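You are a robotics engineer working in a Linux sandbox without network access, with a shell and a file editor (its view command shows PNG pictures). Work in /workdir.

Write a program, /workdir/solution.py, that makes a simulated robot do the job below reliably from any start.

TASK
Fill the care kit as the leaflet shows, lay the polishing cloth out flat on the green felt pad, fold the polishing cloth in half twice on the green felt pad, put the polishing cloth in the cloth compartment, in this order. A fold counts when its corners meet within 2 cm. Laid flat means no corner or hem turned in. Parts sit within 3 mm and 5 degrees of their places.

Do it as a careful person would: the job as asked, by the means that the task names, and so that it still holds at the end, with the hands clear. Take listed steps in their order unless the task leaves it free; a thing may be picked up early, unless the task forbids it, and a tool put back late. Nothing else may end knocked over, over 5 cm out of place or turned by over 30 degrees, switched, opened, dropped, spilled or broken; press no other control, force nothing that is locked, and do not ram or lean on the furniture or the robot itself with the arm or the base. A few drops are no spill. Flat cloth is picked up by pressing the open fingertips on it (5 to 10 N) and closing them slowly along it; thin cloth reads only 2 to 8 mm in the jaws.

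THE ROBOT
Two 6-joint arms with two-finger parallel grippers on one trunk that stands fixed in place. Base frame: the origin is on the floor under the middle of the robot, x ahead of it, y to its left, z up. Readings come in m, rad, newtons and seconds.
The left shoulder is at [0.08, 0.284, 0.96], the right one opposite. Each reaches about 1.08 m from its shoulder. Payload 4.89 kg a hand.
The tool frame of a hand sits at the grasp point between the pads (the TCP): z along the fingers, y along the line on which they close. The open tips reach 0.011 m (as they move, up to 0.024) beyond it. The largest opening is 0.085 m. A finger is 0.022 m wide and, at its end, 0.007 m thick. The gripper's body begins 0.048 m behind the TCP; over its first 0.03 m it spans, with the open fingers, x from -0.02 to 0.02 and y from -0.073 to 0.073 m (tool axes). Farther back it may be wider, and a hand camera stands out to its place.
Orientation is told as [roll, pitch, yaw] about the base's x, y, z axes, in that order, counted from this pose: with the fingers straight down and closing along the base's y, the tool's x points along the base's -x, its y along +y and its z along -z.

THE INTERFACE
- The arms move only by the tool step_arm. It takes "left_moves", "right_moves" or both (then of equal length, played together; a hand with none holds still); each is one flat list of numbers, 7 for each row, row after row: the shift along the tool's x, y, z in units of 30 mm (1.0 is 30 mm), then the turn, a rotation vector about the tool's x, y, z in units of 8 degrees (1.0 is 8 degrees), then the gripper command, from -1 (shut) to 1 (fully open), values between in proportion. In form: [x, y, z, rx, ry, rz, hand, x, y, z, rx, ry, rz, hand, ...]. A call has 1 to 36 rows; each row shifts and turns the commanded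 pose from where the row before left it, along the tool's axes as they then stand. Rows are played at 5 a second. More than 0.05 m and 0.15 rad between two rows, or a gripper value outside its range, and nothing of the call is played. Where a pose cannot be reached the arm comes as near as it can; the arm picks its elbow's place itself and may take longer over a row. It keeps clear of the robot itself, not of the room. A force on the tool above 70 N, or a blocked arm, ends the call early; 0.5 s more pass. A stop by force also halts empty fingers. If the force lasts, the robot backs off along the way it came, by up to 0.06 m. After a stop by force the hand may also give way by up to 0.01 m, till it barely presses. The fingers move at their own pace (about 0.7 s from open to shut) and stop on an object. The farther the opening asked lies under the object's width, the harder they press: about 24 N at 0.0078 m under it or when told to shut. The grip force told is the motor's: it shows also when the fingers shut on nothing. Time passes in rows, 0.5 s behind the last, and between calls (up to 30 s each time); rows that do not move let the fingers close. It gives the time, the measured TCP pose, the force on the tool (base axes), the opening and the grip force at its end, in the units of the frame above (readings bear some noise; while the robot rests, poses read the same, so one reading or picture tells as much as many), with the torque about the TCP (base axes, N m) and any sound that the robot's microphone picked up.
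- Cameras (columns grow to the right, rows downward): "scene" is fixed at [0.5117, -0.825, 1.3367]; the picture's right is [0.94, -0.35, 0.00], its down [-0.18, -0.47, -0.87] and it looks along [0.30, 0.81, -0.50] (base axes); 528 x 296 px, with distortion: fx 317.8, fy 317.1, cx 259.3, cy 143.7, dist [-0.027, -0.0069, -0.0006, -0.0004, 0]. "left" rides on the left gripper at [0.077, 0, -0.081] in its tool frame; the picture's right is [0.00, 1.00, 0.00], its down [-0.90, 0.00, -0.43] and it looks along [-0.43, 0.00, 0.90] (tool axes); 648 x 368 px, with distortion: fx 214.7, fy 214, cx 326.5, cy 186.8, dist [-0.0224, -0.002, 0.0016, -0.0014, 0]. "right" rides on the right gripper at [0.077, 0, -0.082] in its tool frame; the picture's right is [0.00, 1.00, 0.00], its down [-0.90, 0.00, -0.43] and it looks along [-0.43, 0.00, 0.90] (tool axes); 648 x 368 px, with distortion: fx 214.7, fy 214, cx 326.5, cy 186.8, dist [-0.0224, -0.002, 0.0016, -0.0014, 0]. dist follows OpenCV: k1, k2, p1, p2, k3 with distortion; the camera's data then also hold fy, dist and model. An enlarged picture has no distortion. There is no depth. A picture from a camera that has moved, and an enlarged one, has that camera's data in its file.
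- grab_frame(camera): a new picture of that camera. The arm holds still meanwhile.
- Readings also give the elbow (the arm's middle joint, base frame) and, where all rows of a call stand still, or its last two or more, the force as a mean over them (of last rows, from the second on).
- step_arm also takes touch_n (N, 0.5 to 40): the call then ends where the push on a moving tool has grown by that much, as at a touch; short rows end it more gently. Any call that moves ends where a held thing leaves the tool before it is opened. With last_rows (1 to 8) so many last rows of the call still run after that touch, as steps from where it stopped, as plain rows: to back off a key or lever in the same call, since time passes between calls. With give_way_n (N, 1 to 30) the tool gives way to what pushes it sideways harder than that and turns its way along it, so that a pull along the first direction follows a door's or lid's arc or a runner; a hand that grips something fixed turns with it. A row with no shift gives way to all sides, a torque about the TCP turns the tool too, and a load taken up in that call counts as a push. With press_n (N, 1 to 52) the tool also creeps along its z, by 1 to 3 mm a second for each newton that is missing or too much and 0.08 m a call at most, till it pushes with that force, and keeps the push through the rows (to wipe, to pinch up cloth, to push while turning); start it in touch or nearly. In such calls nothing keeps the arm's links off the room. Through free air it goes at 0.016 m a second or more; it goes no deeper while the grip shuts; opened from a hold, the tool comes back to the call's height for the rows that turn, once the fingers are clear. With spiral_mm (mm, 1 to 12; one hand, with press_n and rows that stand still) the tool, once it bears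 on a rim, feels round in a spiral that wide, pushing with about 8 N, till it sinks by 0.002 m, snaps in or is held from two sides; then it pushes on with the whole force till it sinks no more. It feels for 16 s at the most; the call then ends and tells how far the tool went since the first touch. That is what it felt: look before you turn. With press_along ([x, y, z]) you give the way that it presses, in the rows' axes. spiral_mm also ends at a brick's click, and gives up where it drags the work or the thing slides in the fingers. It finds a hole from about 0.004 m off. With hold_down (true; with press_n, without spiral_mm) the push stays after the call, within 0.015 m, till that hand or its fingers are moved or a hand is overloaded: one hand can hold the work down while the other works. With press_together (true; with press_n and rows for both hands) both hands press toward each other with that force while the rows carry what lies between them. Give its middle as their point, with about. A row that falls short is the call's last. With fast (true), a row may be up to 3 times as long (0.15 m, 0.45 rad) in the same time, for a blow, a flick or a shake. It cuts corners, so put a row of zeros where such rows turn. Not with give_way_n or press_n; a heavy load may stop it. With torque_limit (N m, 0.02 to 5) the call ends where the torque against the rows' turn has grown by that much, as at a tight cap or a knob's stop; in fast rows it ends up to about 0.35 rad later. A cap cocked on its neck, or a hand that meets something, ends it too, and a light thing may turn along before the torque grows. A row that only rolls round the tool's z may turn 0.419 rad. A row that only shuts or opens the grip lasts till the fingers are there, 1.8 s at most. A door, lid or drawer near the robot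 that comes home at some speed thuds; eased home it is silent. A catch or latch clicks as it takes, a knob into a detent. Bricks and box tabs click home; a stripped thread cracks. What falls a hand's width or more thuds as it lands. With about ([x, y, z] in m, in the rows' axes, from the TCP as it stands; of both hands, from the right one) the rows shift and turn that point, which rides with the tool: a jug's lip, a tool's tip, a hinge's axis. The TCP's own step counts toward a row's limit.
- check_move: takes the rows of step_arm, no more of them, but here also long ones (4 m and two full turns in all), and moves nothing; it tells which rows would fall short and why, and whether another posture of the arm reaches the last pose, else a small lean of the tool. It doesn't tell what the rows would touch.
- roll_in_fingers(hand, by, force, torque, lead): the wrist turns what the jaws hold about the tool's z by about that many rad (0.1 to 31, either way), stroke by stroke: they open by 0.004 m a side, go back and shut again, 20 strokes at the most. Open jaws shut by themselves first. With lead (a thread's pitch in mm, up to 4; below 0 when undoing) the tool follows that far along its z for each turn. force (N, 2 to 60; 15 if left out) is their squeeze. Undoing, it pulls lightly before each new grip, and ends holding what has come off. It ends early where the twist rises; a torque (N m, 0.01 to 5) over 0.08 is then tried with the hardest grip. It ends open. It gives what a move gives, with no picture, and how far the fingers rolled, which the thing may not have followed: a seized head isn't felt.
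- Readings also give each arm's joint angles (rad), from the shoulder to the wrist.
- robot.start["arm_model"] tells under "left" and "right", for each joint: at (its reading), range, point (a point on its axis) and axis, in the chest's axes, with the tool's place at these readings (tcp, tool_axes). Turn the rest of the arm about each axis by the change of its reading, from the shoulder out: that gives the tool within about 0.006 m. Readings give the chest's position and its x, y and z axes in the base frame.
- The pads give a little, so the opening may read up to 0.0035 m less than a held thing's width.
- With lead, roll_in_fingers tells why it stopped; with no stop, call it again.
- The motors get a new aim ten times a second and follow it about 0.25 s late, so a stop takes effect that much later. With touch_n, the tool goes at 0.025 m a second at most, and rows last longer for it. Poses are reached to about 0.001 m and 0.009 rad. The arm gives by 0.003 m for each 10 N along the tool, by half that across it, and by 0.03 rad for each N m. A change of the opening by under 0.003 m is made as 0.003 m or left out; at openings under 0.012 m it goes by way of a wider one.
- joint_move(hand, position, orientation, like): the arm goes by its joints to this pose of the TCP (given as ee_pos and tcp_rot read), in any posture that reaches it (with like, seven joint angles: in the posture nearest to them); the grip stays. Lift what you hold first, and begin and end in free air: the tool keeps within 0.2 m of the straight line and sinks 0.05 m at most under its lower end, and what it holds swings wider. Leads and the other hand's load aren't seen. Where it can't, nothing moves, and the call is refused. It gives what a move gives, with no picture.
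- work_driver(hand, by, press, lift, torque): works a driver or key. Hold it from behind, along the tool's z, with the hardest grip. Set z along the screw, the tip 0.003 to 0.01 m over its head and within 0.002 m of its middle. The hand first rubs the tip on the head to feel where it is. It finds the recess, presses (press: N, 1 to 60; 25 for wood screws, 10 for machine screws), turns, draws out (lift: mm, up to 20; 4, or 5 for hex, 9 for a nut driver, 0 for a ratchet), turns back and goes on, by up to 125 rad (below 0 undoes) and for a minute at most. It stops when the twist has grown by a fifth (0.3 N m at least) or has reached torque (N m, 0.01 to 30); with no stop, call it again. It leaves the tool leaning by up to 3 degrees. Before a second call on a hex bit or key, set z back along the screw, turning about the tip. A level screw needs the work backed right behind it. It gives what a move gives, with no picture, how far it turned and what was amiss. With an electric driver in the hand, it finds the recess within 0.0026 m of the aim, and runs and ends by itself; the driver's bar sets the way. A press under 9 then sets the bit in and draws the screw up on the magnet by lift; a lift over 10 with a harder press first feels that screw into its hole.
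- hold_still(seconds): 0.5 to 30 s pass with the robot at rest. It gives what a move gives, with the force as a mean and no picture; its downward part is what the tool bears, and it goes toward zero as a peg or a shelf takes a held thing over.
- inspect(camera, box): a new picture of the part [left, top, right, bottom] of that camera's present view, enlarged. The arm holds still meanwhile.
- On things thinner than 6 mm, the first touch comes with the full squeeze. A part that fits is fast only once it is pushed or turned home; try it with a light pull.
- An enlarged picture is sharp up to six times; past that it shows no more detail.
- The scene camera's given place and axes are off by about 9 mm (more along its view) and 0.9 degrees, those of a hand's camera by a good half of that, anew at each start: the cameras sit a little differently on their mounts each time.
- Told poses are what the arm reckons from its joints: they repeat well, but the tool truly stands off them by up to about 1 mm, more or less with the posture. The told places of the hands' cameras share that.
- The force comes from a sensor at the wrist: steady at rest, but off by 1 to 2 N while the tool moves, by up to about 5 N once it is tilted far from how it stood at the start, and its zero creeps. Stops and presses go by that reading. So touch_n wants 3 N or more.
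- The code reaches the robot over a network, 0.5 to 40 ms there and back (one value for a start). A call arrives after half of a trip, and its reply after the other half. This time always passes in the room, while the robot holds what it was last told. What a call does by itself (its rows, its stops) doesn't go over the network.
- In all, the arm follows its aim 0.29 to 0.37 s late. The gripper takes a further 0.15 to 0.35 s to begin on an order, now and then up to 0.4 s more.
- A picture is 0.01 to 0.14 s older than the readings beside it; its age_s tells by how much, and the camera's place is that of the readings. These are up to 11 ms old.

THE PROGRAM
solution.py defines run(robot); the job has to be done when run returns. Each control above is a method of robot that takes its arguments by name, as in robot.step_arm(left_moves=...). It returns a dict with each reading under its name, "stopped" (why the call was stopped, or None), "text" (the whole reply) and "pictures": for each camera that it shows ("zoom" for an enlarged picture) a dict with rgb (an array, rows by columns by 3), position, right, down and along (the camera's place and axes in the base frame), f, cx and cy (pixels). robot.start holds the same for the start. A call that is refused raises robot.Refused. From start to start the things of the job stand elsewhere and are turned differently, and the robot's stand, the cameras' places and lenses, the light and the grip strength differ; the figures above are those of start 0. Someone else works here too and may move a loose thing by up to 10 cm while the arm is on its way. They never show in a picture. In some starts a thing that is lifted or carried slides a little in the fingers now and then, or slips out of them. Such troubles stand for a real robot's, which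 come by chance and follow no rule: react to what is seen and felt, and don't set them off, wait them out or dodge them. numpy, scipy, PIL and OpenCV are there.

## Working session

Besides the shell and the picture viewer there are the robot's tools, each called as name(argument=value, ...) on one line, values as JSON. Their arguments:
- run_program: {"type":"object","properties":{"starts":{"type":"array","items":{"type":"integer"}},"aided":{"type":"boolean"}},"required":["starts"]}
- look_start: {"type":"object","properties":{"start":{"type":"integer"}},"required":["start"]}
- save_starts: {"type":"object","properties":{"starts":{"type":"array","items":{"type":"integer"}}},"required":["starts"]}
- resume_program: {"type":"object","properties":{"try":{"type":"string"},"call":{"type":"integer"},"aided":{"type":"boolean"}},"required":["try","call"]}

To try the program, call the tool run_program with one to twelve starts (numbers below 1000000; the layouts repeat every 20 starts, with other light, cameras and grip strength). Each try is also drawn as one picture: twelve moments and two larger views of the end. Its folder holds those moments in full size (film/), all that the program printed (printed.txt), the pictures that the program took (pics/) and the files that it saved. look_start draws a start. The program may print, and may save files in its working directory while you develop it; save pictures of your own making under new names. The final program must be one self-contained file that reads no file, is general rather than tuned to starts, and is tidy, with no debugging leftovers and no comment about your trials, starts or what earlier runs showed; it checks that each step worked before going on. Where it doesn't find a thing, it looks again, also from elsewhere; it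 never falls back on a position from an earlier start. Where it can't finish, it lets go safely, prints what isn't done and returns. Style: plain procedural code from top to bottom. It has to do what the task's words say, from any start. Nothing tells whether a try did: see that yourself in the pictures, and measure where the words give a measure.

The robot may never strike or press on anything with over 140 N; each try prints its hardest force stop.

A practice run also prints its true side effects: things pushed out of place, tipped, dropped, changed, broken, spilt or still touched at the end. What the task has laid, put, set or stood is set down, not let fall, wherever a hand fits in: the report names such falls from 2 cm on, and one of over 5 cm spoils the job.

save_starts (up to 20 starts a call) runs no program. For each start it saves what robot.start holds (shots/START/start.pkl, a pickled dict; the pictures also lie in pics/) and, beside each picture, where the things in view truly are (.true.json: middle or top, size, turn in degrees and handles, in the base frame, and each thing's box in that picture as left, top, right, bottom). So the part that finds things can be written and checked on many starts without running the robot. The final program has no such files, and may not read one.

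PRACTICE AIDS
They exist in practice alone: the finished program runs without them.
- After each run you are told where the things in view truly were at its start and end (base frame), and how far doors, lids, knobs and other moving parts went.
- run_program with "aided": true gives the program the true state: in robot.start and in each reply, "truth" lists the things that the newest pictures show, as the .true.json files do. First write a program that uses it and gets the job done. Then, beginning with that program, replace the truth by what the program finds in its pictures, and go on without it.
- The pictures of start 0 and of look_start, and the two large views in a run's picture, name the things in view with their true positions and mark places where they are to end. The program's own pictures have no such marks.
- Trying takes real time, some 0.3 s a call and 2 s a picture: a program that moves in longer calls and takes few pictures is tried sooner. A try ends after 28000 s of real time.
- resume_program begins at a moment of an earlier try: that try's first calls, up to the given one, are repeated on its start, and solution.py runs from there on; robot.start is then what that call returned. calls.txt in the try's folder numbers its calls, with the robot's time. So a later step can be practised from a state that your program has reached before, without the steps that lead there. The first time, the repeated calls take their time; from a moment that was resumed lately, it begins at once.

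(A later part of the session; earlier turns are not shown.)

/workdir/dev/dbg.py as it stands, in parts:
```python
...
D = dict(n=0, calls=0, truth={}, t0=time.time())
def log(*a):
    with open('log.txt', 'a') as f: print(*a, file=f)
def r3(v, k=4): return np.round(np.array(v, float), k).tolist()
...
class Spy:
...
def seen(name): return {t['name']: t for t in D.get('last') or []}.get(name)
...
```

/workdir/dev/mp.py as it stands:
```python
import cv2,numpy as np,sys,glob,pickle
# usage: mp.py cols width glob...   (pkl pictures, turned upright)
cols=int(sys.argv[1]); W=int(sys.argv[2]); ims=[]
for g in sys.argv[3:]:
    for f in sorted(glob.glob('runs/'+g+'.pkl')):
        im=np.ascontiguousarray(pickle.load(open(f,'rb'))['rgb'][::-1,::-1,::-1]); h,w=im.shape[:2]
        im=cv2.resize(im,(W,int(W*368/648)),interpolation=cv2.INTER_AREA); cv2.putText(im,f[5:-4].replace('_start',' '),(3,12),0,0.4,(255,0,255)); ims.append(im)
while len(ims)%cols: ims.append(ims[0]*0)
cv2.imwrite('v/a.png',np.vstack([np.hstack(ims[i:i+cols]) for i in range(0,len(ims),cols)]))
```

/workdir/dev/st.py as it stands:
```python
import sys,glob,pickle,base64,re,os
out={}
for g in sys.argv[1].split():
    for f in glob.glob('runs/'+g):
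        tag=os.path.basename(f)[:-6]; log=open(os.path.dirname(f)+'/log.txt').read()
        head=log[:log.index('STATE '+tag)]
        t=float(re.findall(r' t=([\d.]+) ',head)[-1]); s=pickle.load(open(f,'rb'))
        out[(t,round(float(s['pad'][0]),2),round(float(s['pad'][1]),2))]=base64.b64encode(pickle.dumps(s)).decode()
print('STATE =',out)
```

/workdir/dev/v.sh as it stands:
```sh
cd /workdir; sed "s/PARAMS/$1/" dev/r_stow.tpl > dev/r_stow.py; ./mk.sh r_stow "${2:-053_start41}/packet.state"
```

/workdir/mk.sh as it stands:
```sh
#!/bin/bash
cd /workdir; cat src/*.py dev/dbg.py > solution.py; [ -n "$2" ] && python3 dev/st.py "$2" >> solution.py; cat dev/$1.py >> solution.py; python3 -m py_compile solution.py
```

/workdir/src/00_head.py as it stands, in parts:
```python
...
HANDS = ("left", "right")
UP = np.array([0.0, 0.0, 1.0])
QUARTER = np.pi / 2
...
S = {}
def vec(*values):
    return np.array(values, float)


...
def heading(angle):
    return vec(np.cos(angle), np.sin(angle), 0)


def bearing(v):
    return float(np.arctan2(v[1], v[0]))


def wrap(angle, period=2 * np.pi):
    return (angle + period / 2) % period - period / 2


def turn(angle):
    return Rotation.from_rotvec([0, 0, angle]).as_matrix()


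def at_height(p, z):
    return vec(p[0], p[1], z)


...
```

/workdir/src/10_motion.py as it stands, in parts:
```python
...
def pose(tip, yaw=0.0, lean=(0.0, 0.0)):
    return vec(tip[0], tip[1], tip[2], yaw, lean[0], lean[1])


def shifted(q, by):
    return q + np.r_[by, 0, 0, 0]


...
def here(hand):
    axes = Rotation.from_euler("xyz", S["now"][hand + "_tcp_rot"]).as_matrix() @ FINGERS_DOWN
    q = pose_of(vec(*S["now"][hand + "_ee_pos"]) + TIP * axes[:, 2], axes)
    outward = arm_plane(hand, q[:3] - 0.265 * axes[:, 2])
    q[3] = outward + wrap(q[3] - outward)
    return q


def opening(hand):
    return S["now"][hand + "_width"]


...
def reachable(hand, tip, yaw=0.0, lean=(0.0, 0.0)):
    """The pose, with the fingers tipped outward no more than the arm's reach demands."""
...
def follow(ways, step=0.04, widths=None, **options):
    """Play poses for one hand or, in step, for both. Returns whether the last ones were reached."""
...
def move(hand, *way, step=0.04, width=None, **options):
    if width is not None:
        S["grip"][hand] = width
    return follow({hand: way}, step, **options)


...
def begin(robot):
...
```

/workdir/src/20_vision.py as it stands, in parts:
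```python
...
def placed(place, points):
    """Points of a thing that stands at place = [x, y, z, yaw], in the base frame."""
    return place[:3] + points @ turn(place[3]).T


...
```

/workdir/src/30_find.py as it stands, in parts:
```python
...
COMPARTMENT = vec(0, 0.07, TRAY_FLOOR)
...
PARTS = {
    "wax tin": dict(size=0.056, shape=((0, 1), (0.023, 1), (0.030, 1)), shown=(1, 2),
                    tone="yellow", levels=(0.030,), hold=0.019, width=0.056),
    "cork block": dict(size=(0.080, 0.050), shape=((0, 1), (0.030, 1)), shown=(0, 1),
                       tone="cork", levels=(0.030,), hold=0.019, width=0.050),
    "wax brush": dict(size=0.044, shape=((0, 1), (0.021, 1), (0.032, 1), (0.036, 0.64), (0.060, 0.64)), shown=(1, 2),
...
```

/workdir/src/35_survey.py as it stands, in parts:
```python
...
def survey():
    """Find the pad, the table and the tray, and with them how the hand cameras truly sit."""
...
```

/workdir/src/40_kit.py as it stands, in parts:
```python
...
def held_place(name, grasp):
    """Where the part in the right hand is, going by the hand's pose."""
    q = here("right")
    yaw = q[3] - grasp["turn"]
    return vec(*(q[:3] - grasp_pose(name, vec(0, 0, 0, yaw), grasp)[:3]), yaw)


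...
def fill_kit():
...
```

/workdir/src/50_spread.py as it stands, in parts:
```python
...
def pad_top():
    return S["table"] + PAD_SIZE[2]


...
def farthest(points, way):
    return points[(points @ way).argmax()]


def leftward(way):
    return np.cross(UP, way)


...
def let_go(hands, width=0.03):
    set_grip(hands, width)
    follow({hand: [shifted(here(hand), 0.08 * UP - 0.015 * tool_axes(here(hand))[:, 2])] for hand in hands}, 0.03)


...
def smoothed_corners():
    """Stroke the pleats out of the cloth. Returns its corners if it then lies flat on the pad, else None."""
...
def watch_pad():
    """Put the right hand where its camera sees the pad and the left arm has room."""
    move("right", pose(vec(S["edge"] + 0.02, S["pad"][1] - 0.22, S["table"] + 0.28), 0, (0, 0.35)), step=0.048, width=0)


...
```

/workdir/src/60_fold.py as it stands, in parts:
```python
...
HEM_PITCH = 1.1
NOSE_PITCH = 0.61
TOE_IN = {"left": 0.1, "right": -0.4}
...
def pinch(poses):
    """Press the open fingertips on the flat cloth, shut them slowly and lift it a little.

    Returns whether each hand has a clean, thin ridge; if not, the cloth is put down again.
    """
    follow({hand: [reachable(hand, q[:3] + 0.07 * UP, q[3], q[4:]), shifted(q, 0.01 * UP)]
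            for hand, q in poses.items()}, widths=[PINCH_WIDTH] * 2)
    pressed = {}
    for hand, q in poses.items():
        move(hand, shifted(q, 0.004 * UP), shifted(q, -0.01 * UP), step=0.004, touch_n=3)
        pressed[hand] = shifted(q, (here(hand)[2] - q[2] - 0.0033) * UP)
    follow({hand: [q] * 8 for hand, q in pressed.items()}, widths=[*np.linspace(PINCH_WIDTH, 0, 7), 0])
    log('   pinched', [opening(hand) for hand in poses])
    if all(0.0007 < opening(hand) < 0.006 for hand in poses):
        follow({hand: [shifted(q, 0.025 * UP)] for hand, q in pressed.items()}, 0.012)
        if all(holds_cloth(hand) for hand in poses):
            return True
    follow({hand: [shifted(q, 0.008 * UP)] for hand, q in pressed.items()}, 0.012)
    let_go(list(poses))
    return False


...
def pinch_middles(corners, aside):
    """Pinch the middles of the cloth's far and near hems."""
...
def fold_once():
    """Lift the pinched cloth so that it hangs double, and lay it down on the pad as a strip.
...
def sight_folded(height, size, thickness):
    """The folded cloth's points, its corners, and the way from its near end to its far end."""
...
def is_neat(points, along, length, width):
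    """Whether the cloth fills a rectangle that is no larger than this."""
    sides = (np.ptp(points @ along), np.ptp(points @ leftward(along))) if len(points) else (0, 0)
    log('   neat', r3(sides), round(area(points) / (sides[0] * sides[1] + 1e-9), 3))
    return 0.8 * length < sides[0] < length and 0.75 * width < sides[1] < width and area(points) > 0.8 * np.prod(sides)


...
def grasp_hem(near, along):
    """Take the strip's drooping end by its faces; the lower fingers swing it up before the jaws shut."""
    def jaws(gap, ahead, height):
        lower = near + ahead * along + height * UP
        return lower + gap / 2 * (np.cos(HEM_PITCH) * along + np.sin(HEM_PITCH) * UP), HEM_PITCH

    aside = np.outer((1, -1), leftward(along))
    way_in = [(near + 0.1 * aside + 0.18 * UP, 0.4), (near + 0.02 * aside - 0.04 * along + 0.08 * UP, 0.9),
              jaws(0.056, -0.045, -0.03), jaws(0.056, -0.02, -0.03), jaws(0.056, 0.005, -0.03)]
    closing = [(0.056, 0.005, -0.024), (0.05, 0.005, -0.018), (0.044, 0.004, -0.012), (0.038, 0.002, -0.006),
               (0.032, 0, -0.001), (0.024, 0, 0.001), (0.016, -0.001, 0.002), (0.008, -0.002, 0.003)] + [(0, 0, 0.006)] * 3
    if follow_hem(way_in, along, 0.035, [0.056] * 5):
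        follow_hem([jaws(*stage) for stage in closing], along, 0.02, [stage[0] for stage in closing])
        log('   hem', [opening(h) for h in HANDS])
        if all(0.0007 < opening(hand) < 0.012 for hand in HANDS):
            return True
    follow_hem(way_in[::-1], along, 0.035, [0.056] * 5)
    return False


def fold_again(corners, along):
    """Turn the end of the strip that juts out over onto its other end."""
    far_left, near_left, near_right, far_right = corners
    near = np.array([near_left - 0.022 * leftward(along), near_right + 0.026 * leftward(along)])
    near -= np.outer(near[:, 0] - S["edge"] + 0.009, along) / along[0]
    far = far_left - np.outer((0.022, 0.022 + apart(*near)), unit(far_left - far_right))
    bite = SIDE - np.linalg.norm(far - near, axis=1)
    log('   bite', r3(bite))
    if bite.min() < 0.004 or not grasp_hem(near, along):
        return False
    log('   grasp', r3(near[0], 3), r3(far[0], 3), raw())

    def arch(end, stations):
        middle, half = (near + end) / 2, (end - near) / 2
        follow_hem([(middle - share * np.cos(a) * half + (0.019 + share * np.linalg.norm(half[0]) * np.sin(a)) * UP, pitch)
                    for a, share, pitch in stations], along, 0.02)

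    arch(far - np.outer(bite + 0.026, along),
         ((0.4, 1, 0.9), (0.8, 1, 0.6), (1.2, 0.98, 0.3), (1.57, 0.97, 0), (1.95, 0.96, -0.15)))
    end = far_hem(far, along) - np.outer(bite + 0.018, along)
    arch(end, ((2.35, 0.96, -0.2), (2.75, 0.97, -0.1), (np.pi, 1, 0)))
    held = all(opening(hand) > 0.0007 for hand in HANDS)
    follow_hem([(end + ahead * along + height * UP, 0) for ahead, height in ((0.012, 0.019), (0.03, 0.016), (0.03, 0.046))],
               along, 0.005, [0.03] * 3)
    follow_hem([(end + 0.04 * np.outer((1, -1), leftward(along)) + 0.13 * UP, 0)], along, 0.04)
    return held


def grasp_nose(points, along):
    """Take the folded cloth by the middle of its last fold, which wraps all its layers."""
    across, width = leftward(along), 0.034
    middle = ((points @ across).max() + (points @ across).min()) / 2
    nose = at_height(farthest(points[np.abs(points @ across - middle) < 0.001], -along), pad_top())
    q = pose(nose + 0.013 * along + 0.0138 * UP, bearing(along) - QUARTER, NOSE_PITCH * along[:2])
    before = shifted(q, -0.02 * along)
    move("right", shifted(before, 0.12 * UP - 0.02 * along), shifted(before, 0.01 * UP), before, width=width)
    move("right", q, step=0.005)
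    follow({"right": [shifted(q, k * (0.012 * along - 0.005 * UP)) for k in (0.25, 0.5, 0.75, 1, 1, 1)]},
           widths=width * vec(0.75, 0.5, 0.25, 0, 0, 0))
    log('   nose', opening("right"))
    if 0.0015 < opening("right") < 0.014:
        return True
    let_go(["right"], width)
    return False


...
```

resume_program(try="053_start41", call=84, aided=true)

```text
start 41: the program ran to its end; ended at 195 s after 11 calls; force stops 0; side effects: polishing cloth is still touched; picture: runs/059_start41/film.png
truly, at the start (base frame, m): cork block middle [0.743, -0.076, 0.755], turned -88.0 degrees; wax tin middle [0.747, -0.001, 0.756], turned 93.0 degrees; wax brush middle [0.668, -0.162, 0.77], turned -174.0 degrees; oil bottle middle [0.734, -0.317, 0.786], turned 154.0 degrees; yellow wax stick middle [0.839, -0.391, 0.771], turned 150.0 degrees; red wax stick middle [0.675, -0.275, 0.771], turned -86.0 degrees; black wax stick middle [0.673, -0.094, 0.771], turned -63.0 degrees; polishing cloth middle [0.89, 0.503, 0.758], its own corners [[0.814, 0.563, 0.756], [0.79, 0.495, 0.749], [0.984, 0.458, 0.741], [0.955, 0.592, 0.741]], 27% lying open; green felt pad top [0.845, 0.215, 0.743], turned -90.0 degrees; cloth compartment top [0.912, -0.1, 0.746], turned -90.0 degrees
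truly, at the end (base frame, m): cork block middle [0.743, -0.076, 0.755], turned -88.0 degrees; wax tin middle [0.747, -0.001, 0.756], turned 93.0 degrees; wax brush middle [0.668, -0.162, 0.77], turned -174.0 degrees; oil bottle middle [0.734, -0.317, 0.786], turned 154.0 degrees; yellow wax stick middle [0.839, -0.391, 0.771], turned 150.0 degrees; red wax stick middle [0.675, -0.275, 0.771], turned -86.0 degrees; black wax stick middle [0.673, -0.094, 0.771], turned -63.0 degrees; polishing cloth middle [0.821, 0.121, 0.763], its own corners [[0.882, 0.193, 0.744], [0.888, 0.189, 0.744], [0.874, 0.193, 0.747], [0.882, 0.191, 0.747]], 22% lying open; green felt pad top [0.845, 0.215, 0.743], turned -90.0 degrees; cloth compartment top [0.912, -0.1, 0.746], turned -90.0 degrees; care kit tray middle [0.912, -0.17, 0.757], turned -90.0 degrees
w 0.0026 [-0.7, -1.4, 0.9] [[-1, 4, 0], [8, -1, 0], [-4, 0, 3], 'max', 9]
[[-6, 4, 0], [8, -2, 0], [-7, 1, 3], 'max', 15] 0.0026
```

```bash
cd /workdir; dev/v.sh "0.034, 0.61, 0.030, 0.006, 0.004"
```

```text
(no output)
```

resume_program(try="053_start41", call=84, aided=true)

```text
start 41: the program ran to its end; ended at 195 s after 11 calls; force stops 0; side effects: polishing cloth is still touched; picture: runs/060_start41/film.png
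truly, at the start (base frame, m): cork block middle [0.743, -0.076, 0.755], turned -88.0 degrees; wax tin middle [0.747, -0.001, 0.756], turned 93.0 degrees; wax brush middle [0.668, -0.162, 0.77], turned -174.0 degrees; oil bottle middle [0.734, -0.317, 0.786], turned 154.0 degrees; yellow wax stick middle [0.839, -0.391, 0.771], turned 150.0 degrees; red wax stick middle [0.675, -0.275, 0.771], turned -86.0 degrees; black wax stick middle [0.673, -0.094, 0.771], turned -63.0 degrees; polishing cloth middle [0.89, 0.503, 0.758], its own corners [[0.814, 0.563, 0.756], [0.79, 0.495, 0.749], [0.984, 0.458, 0.741], [0.955, 0.592, 0.741]], 27% lying open; green felt pad top [0.845, 0.215, 0.743], turned -90.0 degrees; cloth compartment top [0.912, -0.1, 0.746], turned -90.0 degrees
truly, at the end (base frame, m): cork block middle [0.743, -0.076, 0.755], turned -88.0 degrees; wax tin middle [0.747, -0.001, 0.756], turned 93.0 degrees; wax brush middle [0.668, -0.162, 0.77], turned -174.0 degrees; oil bottle middle [0.734, -0.317, 0.786], turned 154.0 degrees; yellow wax stick middle [0.839, -0.391, 0.771], turned 150.0 degrees; red wax stick middle [0.675, -0.275, 0.771], turned -86.0 degrees; black wax stick middle [0.673, -0.094, 0.771], turned -63.0 degrees; polishing cloth middle [0.816, 0.123, 0.765], its own corners [[0.874, 0.195, 0.745], [0.883, 0.19, 0.744], [0.863, 0.195, 0.747], [0.873, 0.193, 0.748]], 22% lying open; green felt pad top [0.845, 0.215, 0.743], turned -90.0 degrees; cloth compartment top [0.912, -0.1, 0.746], turned -90.0 degrees; care kit tray middle [0.912, -0.17, 0.757], turned -90.0 degrees
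w 0.0036 [-1.0, -1.5, 1.1] [[-2, 4, 0], [10, -1, 0], [-7, 0, 3], 'max', 14]
[[-9, 5, 1], [10, -2, 1], [-10, 2, 3], 'max', 21] 0.0026
```

```bash
cd /workdir; python3 dev/mp.py 3 520 '059_start41/00[2-9]*' '060_start41/00[2-9]*'
```

```text
(no output)
```

View /workdir/v/a.png

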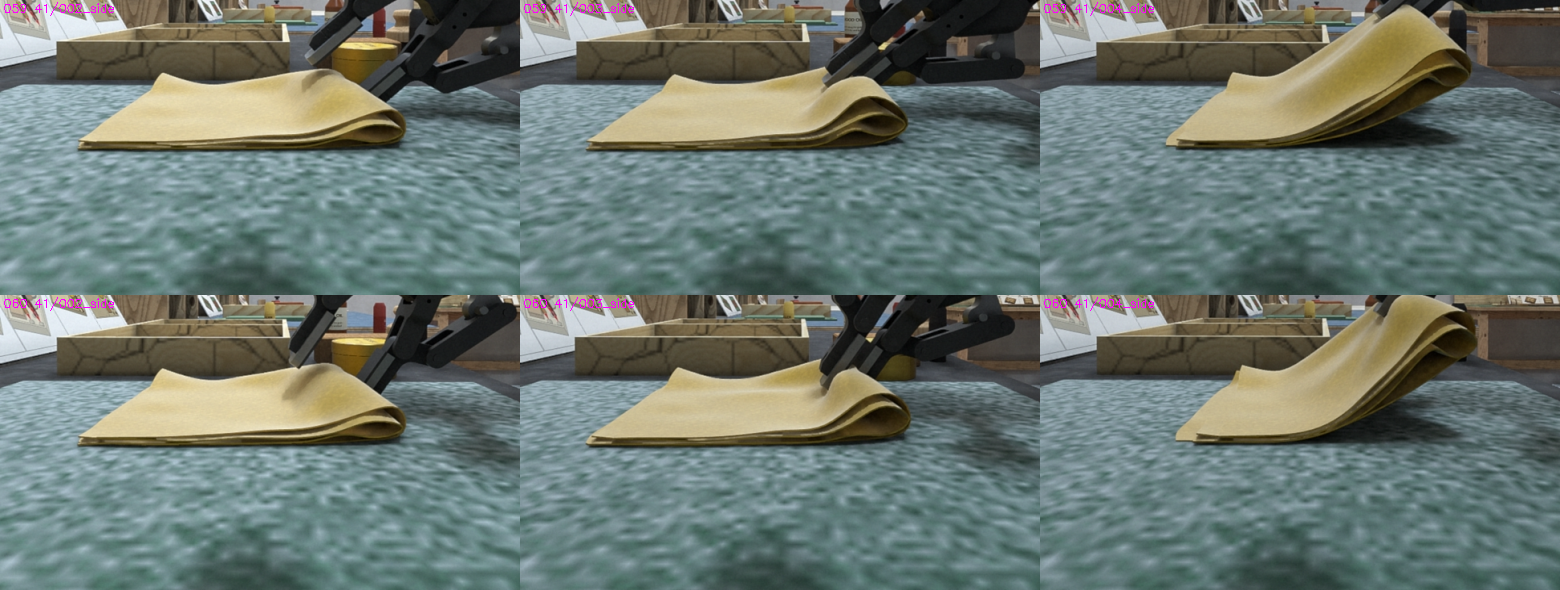

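```bash
cd /workdir; for s in 48 46 45; do sed -n '/STATE flat/,/fold_once/p' runs/053_start$s/log.txt | cut -c1-200; grep -B4 "STATE flat" runs/053_start$s/log.txt | cut -c1-220; done; python3 dev/mp.py 3 520 '053_start48/01[2-9]*'
```

```text
STATE flat 52
#53 t=113.0 pinch_middles/pinch l q=[0.9832, 0.1514, 0.7553, -0.0695, 0.2098, -0.0097] F=[0.4, 0.5, 0.5] w=0.0329  
#53 t=113.0 pinch_middles/pinch r q=[0.7196, 0.1721, 0.7538, -0.0729, 0.0979, -0.0051] F=[0.1, -0.3, 0.1] w=0.0329  
#54 t=114.5 pinch_middles/pinch l q=[0.9831, 0.1515, 0.7467, -0.0695, 0.2098, -0.0097] F=[0.2, 0.1, 1.5] w=0.0329 stopped in row 5 (left hand): the force on the tool changed by as much as was asked; t
#55 t=116.0 pinch_middles/pinch r q=[0.7212, 0.1709, 0.7462, -0.0729, 0.096, -0.004] F=[0.2, 0.1, 1.7] w=0.0329 stopped in row 5 (right hand): the force on the tool changed by as much as was asked; th
#56 t=123.6 pinch_middles/pinch l q=[0.9832, 0.1505, 0.7476, -0.0664, 0.2123, -0.0181] F=[-0.7, 1.6, 5.2] w=0.0021  
#56 t=123.6 pinch_middles/pinch r q=[0.7211, 0.1709, 0.7471, -0.0723, 0.1024, -0.0124] F=[-0.3, -0.4, 8.4] w=0.0049  
   pinched [0.0021, 0.0049]
#57 t=125.4 pinch_middles/pinch l q=[0.9821, 0.1508, 0.764, -0.0678, 0.2057, -0.012] F=[0.3, 0.2, 0.1] w=0.0018  
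#57 t=125.4 pinch_middles/pinch r q=[0.7206, 0.1703, 0.7631, -0.0728, 0.0981, -0.0022] F=[0.4, 0.1, -0.4] w=0.0021  
#58 t=128.5 fold_once/carry l q=[0.9507, 0.2256, 0.9123, 0.001, 0.201, -0.0097] F=[0.8, 0.2, 0.4] w=0.0018  
#51 t=110.2 smoothed_corners/look_down l q=[0.8439, 0.1655, 1.0392, 0.002, -0.001, -0.002] F=[0.2, 0.1, -0.2] w=0.0  
#52 PIC 013_look_down left
   cloth ([[1.007, 0.293, 0.744], [0.981, 0.006, 0.746], [0.689, 0.027, 0.744], [0.714, 0.32, 0.744]], 0.753, 0.98) [288, 293, 294, 294, 412, 415]
   corners [[1.004, 0.296], [0.715, 0.318], [0.694, 0.027], [0.984, 0.009]] blunt 0.013 area 0.99
STATE flat 52
STATE flat 53
#54 t=118.1 pinch_middles/pinch l q=[0.9315, 0.149, 0.7527, -0.066, 0.0027, -0.0052] F=[-0.3, 0.1, 0.5] w=0.0328  
#54 t=118.1 pinch_middles/pinch r q=[0.6727, 0.1677, 0.7531, -0.0651, 0.0997, -0.0085] F=[0.0, 0.4, 0.4] w=0.0328  
#55 t=119.7 pinch_middles/pinch l q=[0.9305, 0.1505, 0.7449, -0.066, 0.0028, -0.0032] F=[0.0, 0.0, 1.0] w=0.0328 stopped in row 5 (left hand): the force on the tool changed by as much as was asked; th
#56 t=121.3 pinch_middles/pinch r q=[0.6741, 0.1674, 0.7451, -0.0641, 0.0967, -0.0082] F=[-0.3, 0.2, 0.9] w=0.0328 stopped in row 5 (right hand): the force on the tool changed by as much as was asked;
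#57 t=129.8 pinch_middles/pinch l q=[0.9312, 0.1502, 0.7456, -0.067, 0.0031, 0.0018] F=[2.4, -0.7, 5.5] w=0.0019  
#57 t=129.8 pinch_middles/pinch r q=[0.6744, 0.1681, 0.7457, -0.0728, 0.102, -0.0034] F=[-0.7, 0.1, 6.7] w=0.0019  
   pinched [0.0019, 0.0019]
#58 t=130.9 pinch_middles/pinch l q=[0.9302, 0.1503, 0.7627, -0.058, -0.0024, -0.0069] F=[-0.4, 0.1, -0.6] w=0.0019  
#58 t=130.9 pinch_middles/pinch r q=[0.6724, 0.1672, 0.7622, -0.0659, 0.0999, -0.0046] F=[-0.3, -0.2, -0.5] w=0.0019  
#59 t=134.2 fold_once/carry l q=[0.9003, 0.2255, 0.9128, 0.005, -0.005, -0.0] F=[-0.3, -0.4, -0.3] w=0.0019  
#52 t=114.3 smoothed_corners/look_down l q=[0.7956, 0.1648, 1.0397, 0.005, -0.002, 0.007] F=[-0.1, 0.4, -0.1] w=0.0  
#53 PIC 014_look_down left
   cloth ([[0.956, 0.295, 0.744], [0.935, 0.006, 0.745], [0.643, 0.021, 0.744], [0.663, 0.316, 0.744]], 0.751, 0.99) [290, 292, 294, 296, 412, 416]
   corners [[0.955, 0.295], [0.667, 0.315], [0.647, 0.022], [0.937, 0.007]] blunt 0.013 area 0.993
STATE flat 53
STATE flat 57
#58 t=121.1 pinch_middles/pinch l q=[0.9447, 0.0841, 0.7553, -0.0816, 0.1519, -0.0074] F=[-0.1, 0.0, 0.4] w=0.0328  
#58 t=121.1 pinch_middles/pinch r q=[0.6815, 0.1048, 0.7539, -0.0791, 0.1006, -0.009] F=[0.6, 0.3, 0.3] w=0.0328  
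#59 t=122.5 pinch_middles/pinch l q=[0.9438, 0.0828, 0.7459, -0.0801, 0.1474, -0.0138] F=[0.3, 0.4, 1.0] w=0.0328 stopped in row 5 (left hand): the force on the tool changed by as much as was asked; t
#60 t=124.0 pinch_middles/pinch r q=[0.6816, 0.1048, 0.7457, -0.0792, 0.0995, -0.0109] F=[-0.6, 0.0, 1.7] w=0.0328 stopped in row 5 (right hand): the force on the tool changed by as much as was asked;
#61 t=127.6 pinch_middles/pinch l q=[0.9437, 0.0816, 0.7463, -0.082, 0.1515, -0.0125] F=[1.0, -2.1, 5.4] w=0.002  
#61 t=127.6 pinch_middles/pinch r q=[0.6828, 0.1056, 0.7466, -0.078, 0.1027, -0.008] F=[-0.8, 0.3, 7.8] w=0.002  
   pinched [0.002, 0.002]
#62 t=128.6 pinch_middles/pinch l q=[0.9438, 0.0838, 0.7641, -0.0836, 0.1479, -0.0074] F=[0.5, 0.4, -0.5] w=0.002  
#62 t=128.6 pinch_middles/pinch r q=[0.6813, 0.1051, 0.7623, -0.0789, 0.0949, -0.0045] F=[-0.2, 0.9, -0.7] w=0.002  
#63 t=132.2 fold_once/carry l q=[0.9017, 0.2262, 0.9111, -0.003, 0.145, -0.0143] F=[0.5, 0.2, -0.5] w=0.002  
#56 t=118.3 smoothed_corners/look_down l q=[0.7937, 0.1138, 1.0393, 0.003, -0.002, -0.003] F=[0.9, -0.1, -0.1] w=0.0  
#57 PIC 014_look_down left
   cloth ([[0.967, 0.227, 0.745], [0.943, -0.063, 0.745], [0.652, -0.039, 0.744], [0.675, 0.253, 0.744]], 0.754, 0.98) [291, 292, 293, 293, 412, 414]
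   corners [[0.968, 0.227], [0.677, 0.252], [0.654, -0.036], [0.944, -0.062]] blunt 0.016 area 0.987
STATE flat 57
```

View /workdir/v/a.png

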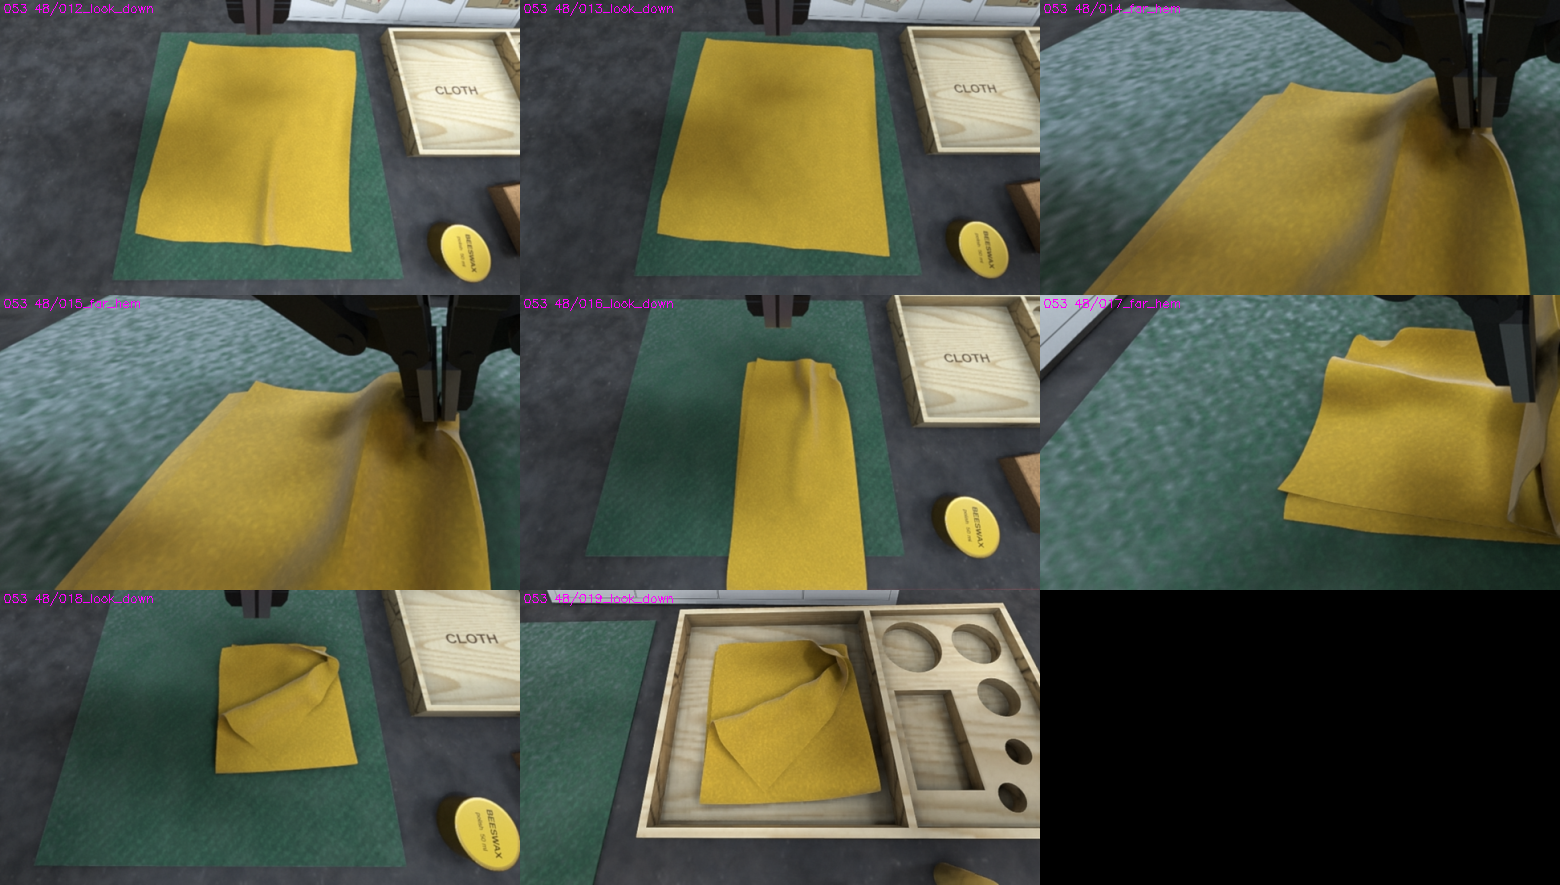

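```bash
cd /workdir; python3 - <<'E'
s=open('src/60_fold.py').read()
i=s.index('def grasp_nose')
s=s[:i]+'''def fold_cloth(corners):
    """Fold the flat cloth twice. Returns the points and the direction of a neat packet, or None."""
    for aside in (0, -0.003, 0.003, 0):
        if pinch_middles(corners, aside):
            break
        watch_pad()
        corners = smoothed_corners()
        if corners is None:
            return None
    else:
        return None
    fold_once()
    for _ in range(3):
        strip, corners, along = sight_folded(0.26, 0.44, 0.002)
        if not is_neat(strip, along, 0.3, 0.175):
            return None
        if fold_again(corners, along):
            break
    packet, _, along = sight_folded(0.22, 0.36, 0.005)
    return (packet, along) if is_neat(packet, along, 0.175, 0.175) else None


def grasp_nose(points, along):
    """Take the folded cloth by the middle of its last fold, with a bite that holds all its layers."""
    across, width = leftward(along), 0.03
    middle = ((points @ across).max() + (points @ across).min()) / 2
    nose = at_height(farthest(points[np.abs(points @ across - middle) < 0.001], -along), pad_top())
    q = pose(nose + 0.026 * along + 0.0167 * UP, bearing(along) - QUARTER, NOSE_PITCH * along[:2])
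    before = shifted(q, -0.025 * along)
    move("right", shifted(before, 0.12 * UP - 0.02 * along), shifted(before, 0.01 * UP), before, width=width)
    move("right", q, step=0.005)
    follow({"right": [shifted(q, k * (0.01 * along - 0.004 * UP)) for k in (0.25, 0.5, 0.75, 1, 1, 1)]},
           widths=width * vec(0.75, 0.5, 0.25, 0, 0, 0))
    log('   nose', opening("right"))
    if 0.0015 < opening("right") < 0.014:
        return True
    let_go(["right"], width)
    return False


def draw_into_compartment():
    """Swing the held cloth round and draw it over the tray's wall like a sledge, so that its layers stay as they lie."""
    ahead = heading(wrap(S["tray"][3], np.pi))
    left, floor = leftward(ahead), placed(S["tray"], COMPARTMENT)
    radius, first = (floor - here("right")[:3]) @ ahead, (here("right")[:3] - floor) @ left

    def at(x, y, height, pitch, swing=QUARTER):
        forward = turn(swing) @ ahead
        return reachable("right", floor + x * ahead + y * left + height * UP, bearing(forward) - QUARTER, pitch * forward[:2])

    arc = [at(-radius * np.cos(a), first - radius * np.sin(a), 0.052, NOSE_PITCH - 0.08 * a, a)
           for a in np.linspace(0.05, QUARTER, 7)]
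    move("right", *arc, at(0, 0, 0.05, 0.6), at(0, -0.035, 0.036, 0.48), at(0, -0.052, 0.018, 0.4), step=0.014)
    q = shifted(here("right"), 0.005 * left)
    follow({"right": [q, q, shifted(q, 0.03 * UP - 0.012 * left), shifted(q, 0.1 * UP - 0.02 * left)]}, 0.015, [0.022] * 4)
'''
s=s.replace('NOSE_PITCH = 0.61','NOSE_PITCH = 0.85')
s=s.replace("0.0007 < opening(hand) < 0.006 for hand in poses","0.0007 < opening(hand) < 0.004 for hand in poses")
s=s.replace("np.outer(bite + 0.018, along)","np.outer(bite + 0.013, along)")
s=s.replace("0.0007 < opening(hand) < 0.012 for hand in HANDS","0.0007 < opening(hand) < 0.005 for hand in HANDS")
open('src/60_fold.py','w').write(s)
E
cat dev/r_kit.py; grep -n "left the tool" -B6 -A12 runs/034_start51/log.txt | cut -c1-200 | head -50
```

```text
def run(robot):
    begin(Spy(robot)); survey(); fill_kit()
    print(S['packed'], S['now']['t'], round(time.time()-D['t0']))
50-   fit cork block [0.6859, -0.0678, 0.7414, 0.1675] 0.84 err [-1.1, 0.2] [0.687, -0.068, 0.755]
51-#40 t=55.3 pack_part/pick_part r q=[0.7075, -0.0643, 0.781, 0.162, -0.0046, -0.0028] F=[0.1, 0.2, 0.4] w=0.0704  
52-#41 t=57.0 pack_part/pick_part r q=[0.708, -0.0633, 0.7571, 0.171, 0.0011, 0.0053] F=[-0.7, -0.2, 0.8] w=0.0704  
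53-#42 t=57.9 pick_part/settle r q=[0.7073, -0.0646, 0.7569, 0.171, -0.0046, -0.0028] F=[-0.5, 0.1, 0.7] w=0.0704  
54-#43 t=58.7 pick_part/settle r q=[0.7081, -0.0638, 0.7579, 0.162, 0.0053, -0.0012] F=[0.0, -0.3, 0.5] w=0.0704  
55-#44 t=61.0 pick_part/set_grip r q=[0.7083, -0.0638, 0.7579, 0.164, 0.0033, -0.0015] F=[0.0, -0.2, 0.5] w=0.05  
56:#45 t=62.8 pack_part/carry_part r q=[0.7082, -0.0644, 0.8518, 0.164, 0.0072, -0.0008] F=[-0.4, 0.0, 0.2] w=0.0122 stopped in row 6 (right hand): the held thing left the tool; the commanded pose is 
57-#46 t=64.7 pack_part/set_grip r q=[0.7082, -0.0642, 0.8522, 0.164, 0.0072, -0.0008] F=[-0.1, 0.0, 0.3] w=0.0551  
58-#47 t=65.5 fill_kit/rise r q=[0.7081, -0.0642, 0.8589, 0.164, 0.0062, -0.001] F=[-0.6, -0.4, 0.2] w=0.0551  
59-#48 t=66.8 fill_kit/overview r q=[0.7105, -0.0901, 0.9616, -0.002, -0.201, 0.0004] F=[0.3, 0.3, -1.2] w=0.0  
60-#49 PIC 014_overview right
61-#50 t=68.9 fill_kit/overview r q=[0.7127, -0.3893, 0.9611, -0.0003, -0.202, 0.003] F=[-0.2, 0.8, -0.8] w=0.0  
62-#51 PIC 015_overview right
63-   spot {'cork block': 3, 'wax brush': 1, 'oil bottle': 2, 'red wax stick': 1, 'yellow wax stick': 1, 'black wax stick': 2}
64-   plan {'turn': 1.571, 'along': 0.0, 'width': 0.08, 'lean': -0.0, 'end': -3.142, 'start': -2.932, 'open': 0.085, 'room': 0.005}
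65-#52 t=73.2 pack_part/pick_part r q=[0.6851, -0.0696, 0.8585, -1.358, 0.0055, -0.0019] F=[-0.1, -0.6, 0.4] w=0.0853  
66-#53 PIC 016_pick_part right
67-   fit cork block [0.6855, -0.0671, 0.7414, 0.1717] 0.86 err [-0.5, -0.1] [0.686, -0.067, 0.755]
68-#54 t=74.7 pack_part/pick_part r q=[0.6856, -0.0675, 0.7729, -1.401, -0.0044, 0.0023] F=[-0.4, -0.2, 0.1] w=0.0853  
```

```bash
cd /workdir; cat > dev/r_kit.py <<'E'
def kit_report():
    L = [l.rstrip() for l in open('log.txt')]
    for l in L:
        if ('stopped' in l and 'as was asked' not in l) or ('stopped' in l and 'pick_part' in l) or l.startswith('   !'): print(l[:60], l[l.find(' w='):][:70] if ' w=' in l else l[60:160])
    print('overviews', sum('PIC' in l and 'overview' in l for l in L) // 2, 'picks', sum(l.startswith('   fit') for l in L), 'spirals', sum('seat_part' in l and 'felt' in l for l in L))
def _held(o, name, grasp):
    t = seen(name)
    if t:
        e = (vec(*t['centre']) - held_place(name, grasp)[:3] - PARTS[name]['height'] / 2 * UP) * 1000
        log('   held', name, r3(e, 1), t.get('yaw'))
        if np.abs(e).max() > 3: log('   ! held', name, r3(e, 1))
_seat = seat_part
def seat_part(name, grasp):
    _held(None, name, grasp); ok = _seat(name, grasp)
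    if not ok: log('   ! seat failed', name)
    return ok
def run(robot):
    begin(Spy(robot))
    try:
        survey(); fill_kit()
    finally:
        kit_report(); print(len(S['packed']), S['now']['t'], round(time.time()-D['t0']))
E
./mk.sh r_kit
```

```text
(no output)
```

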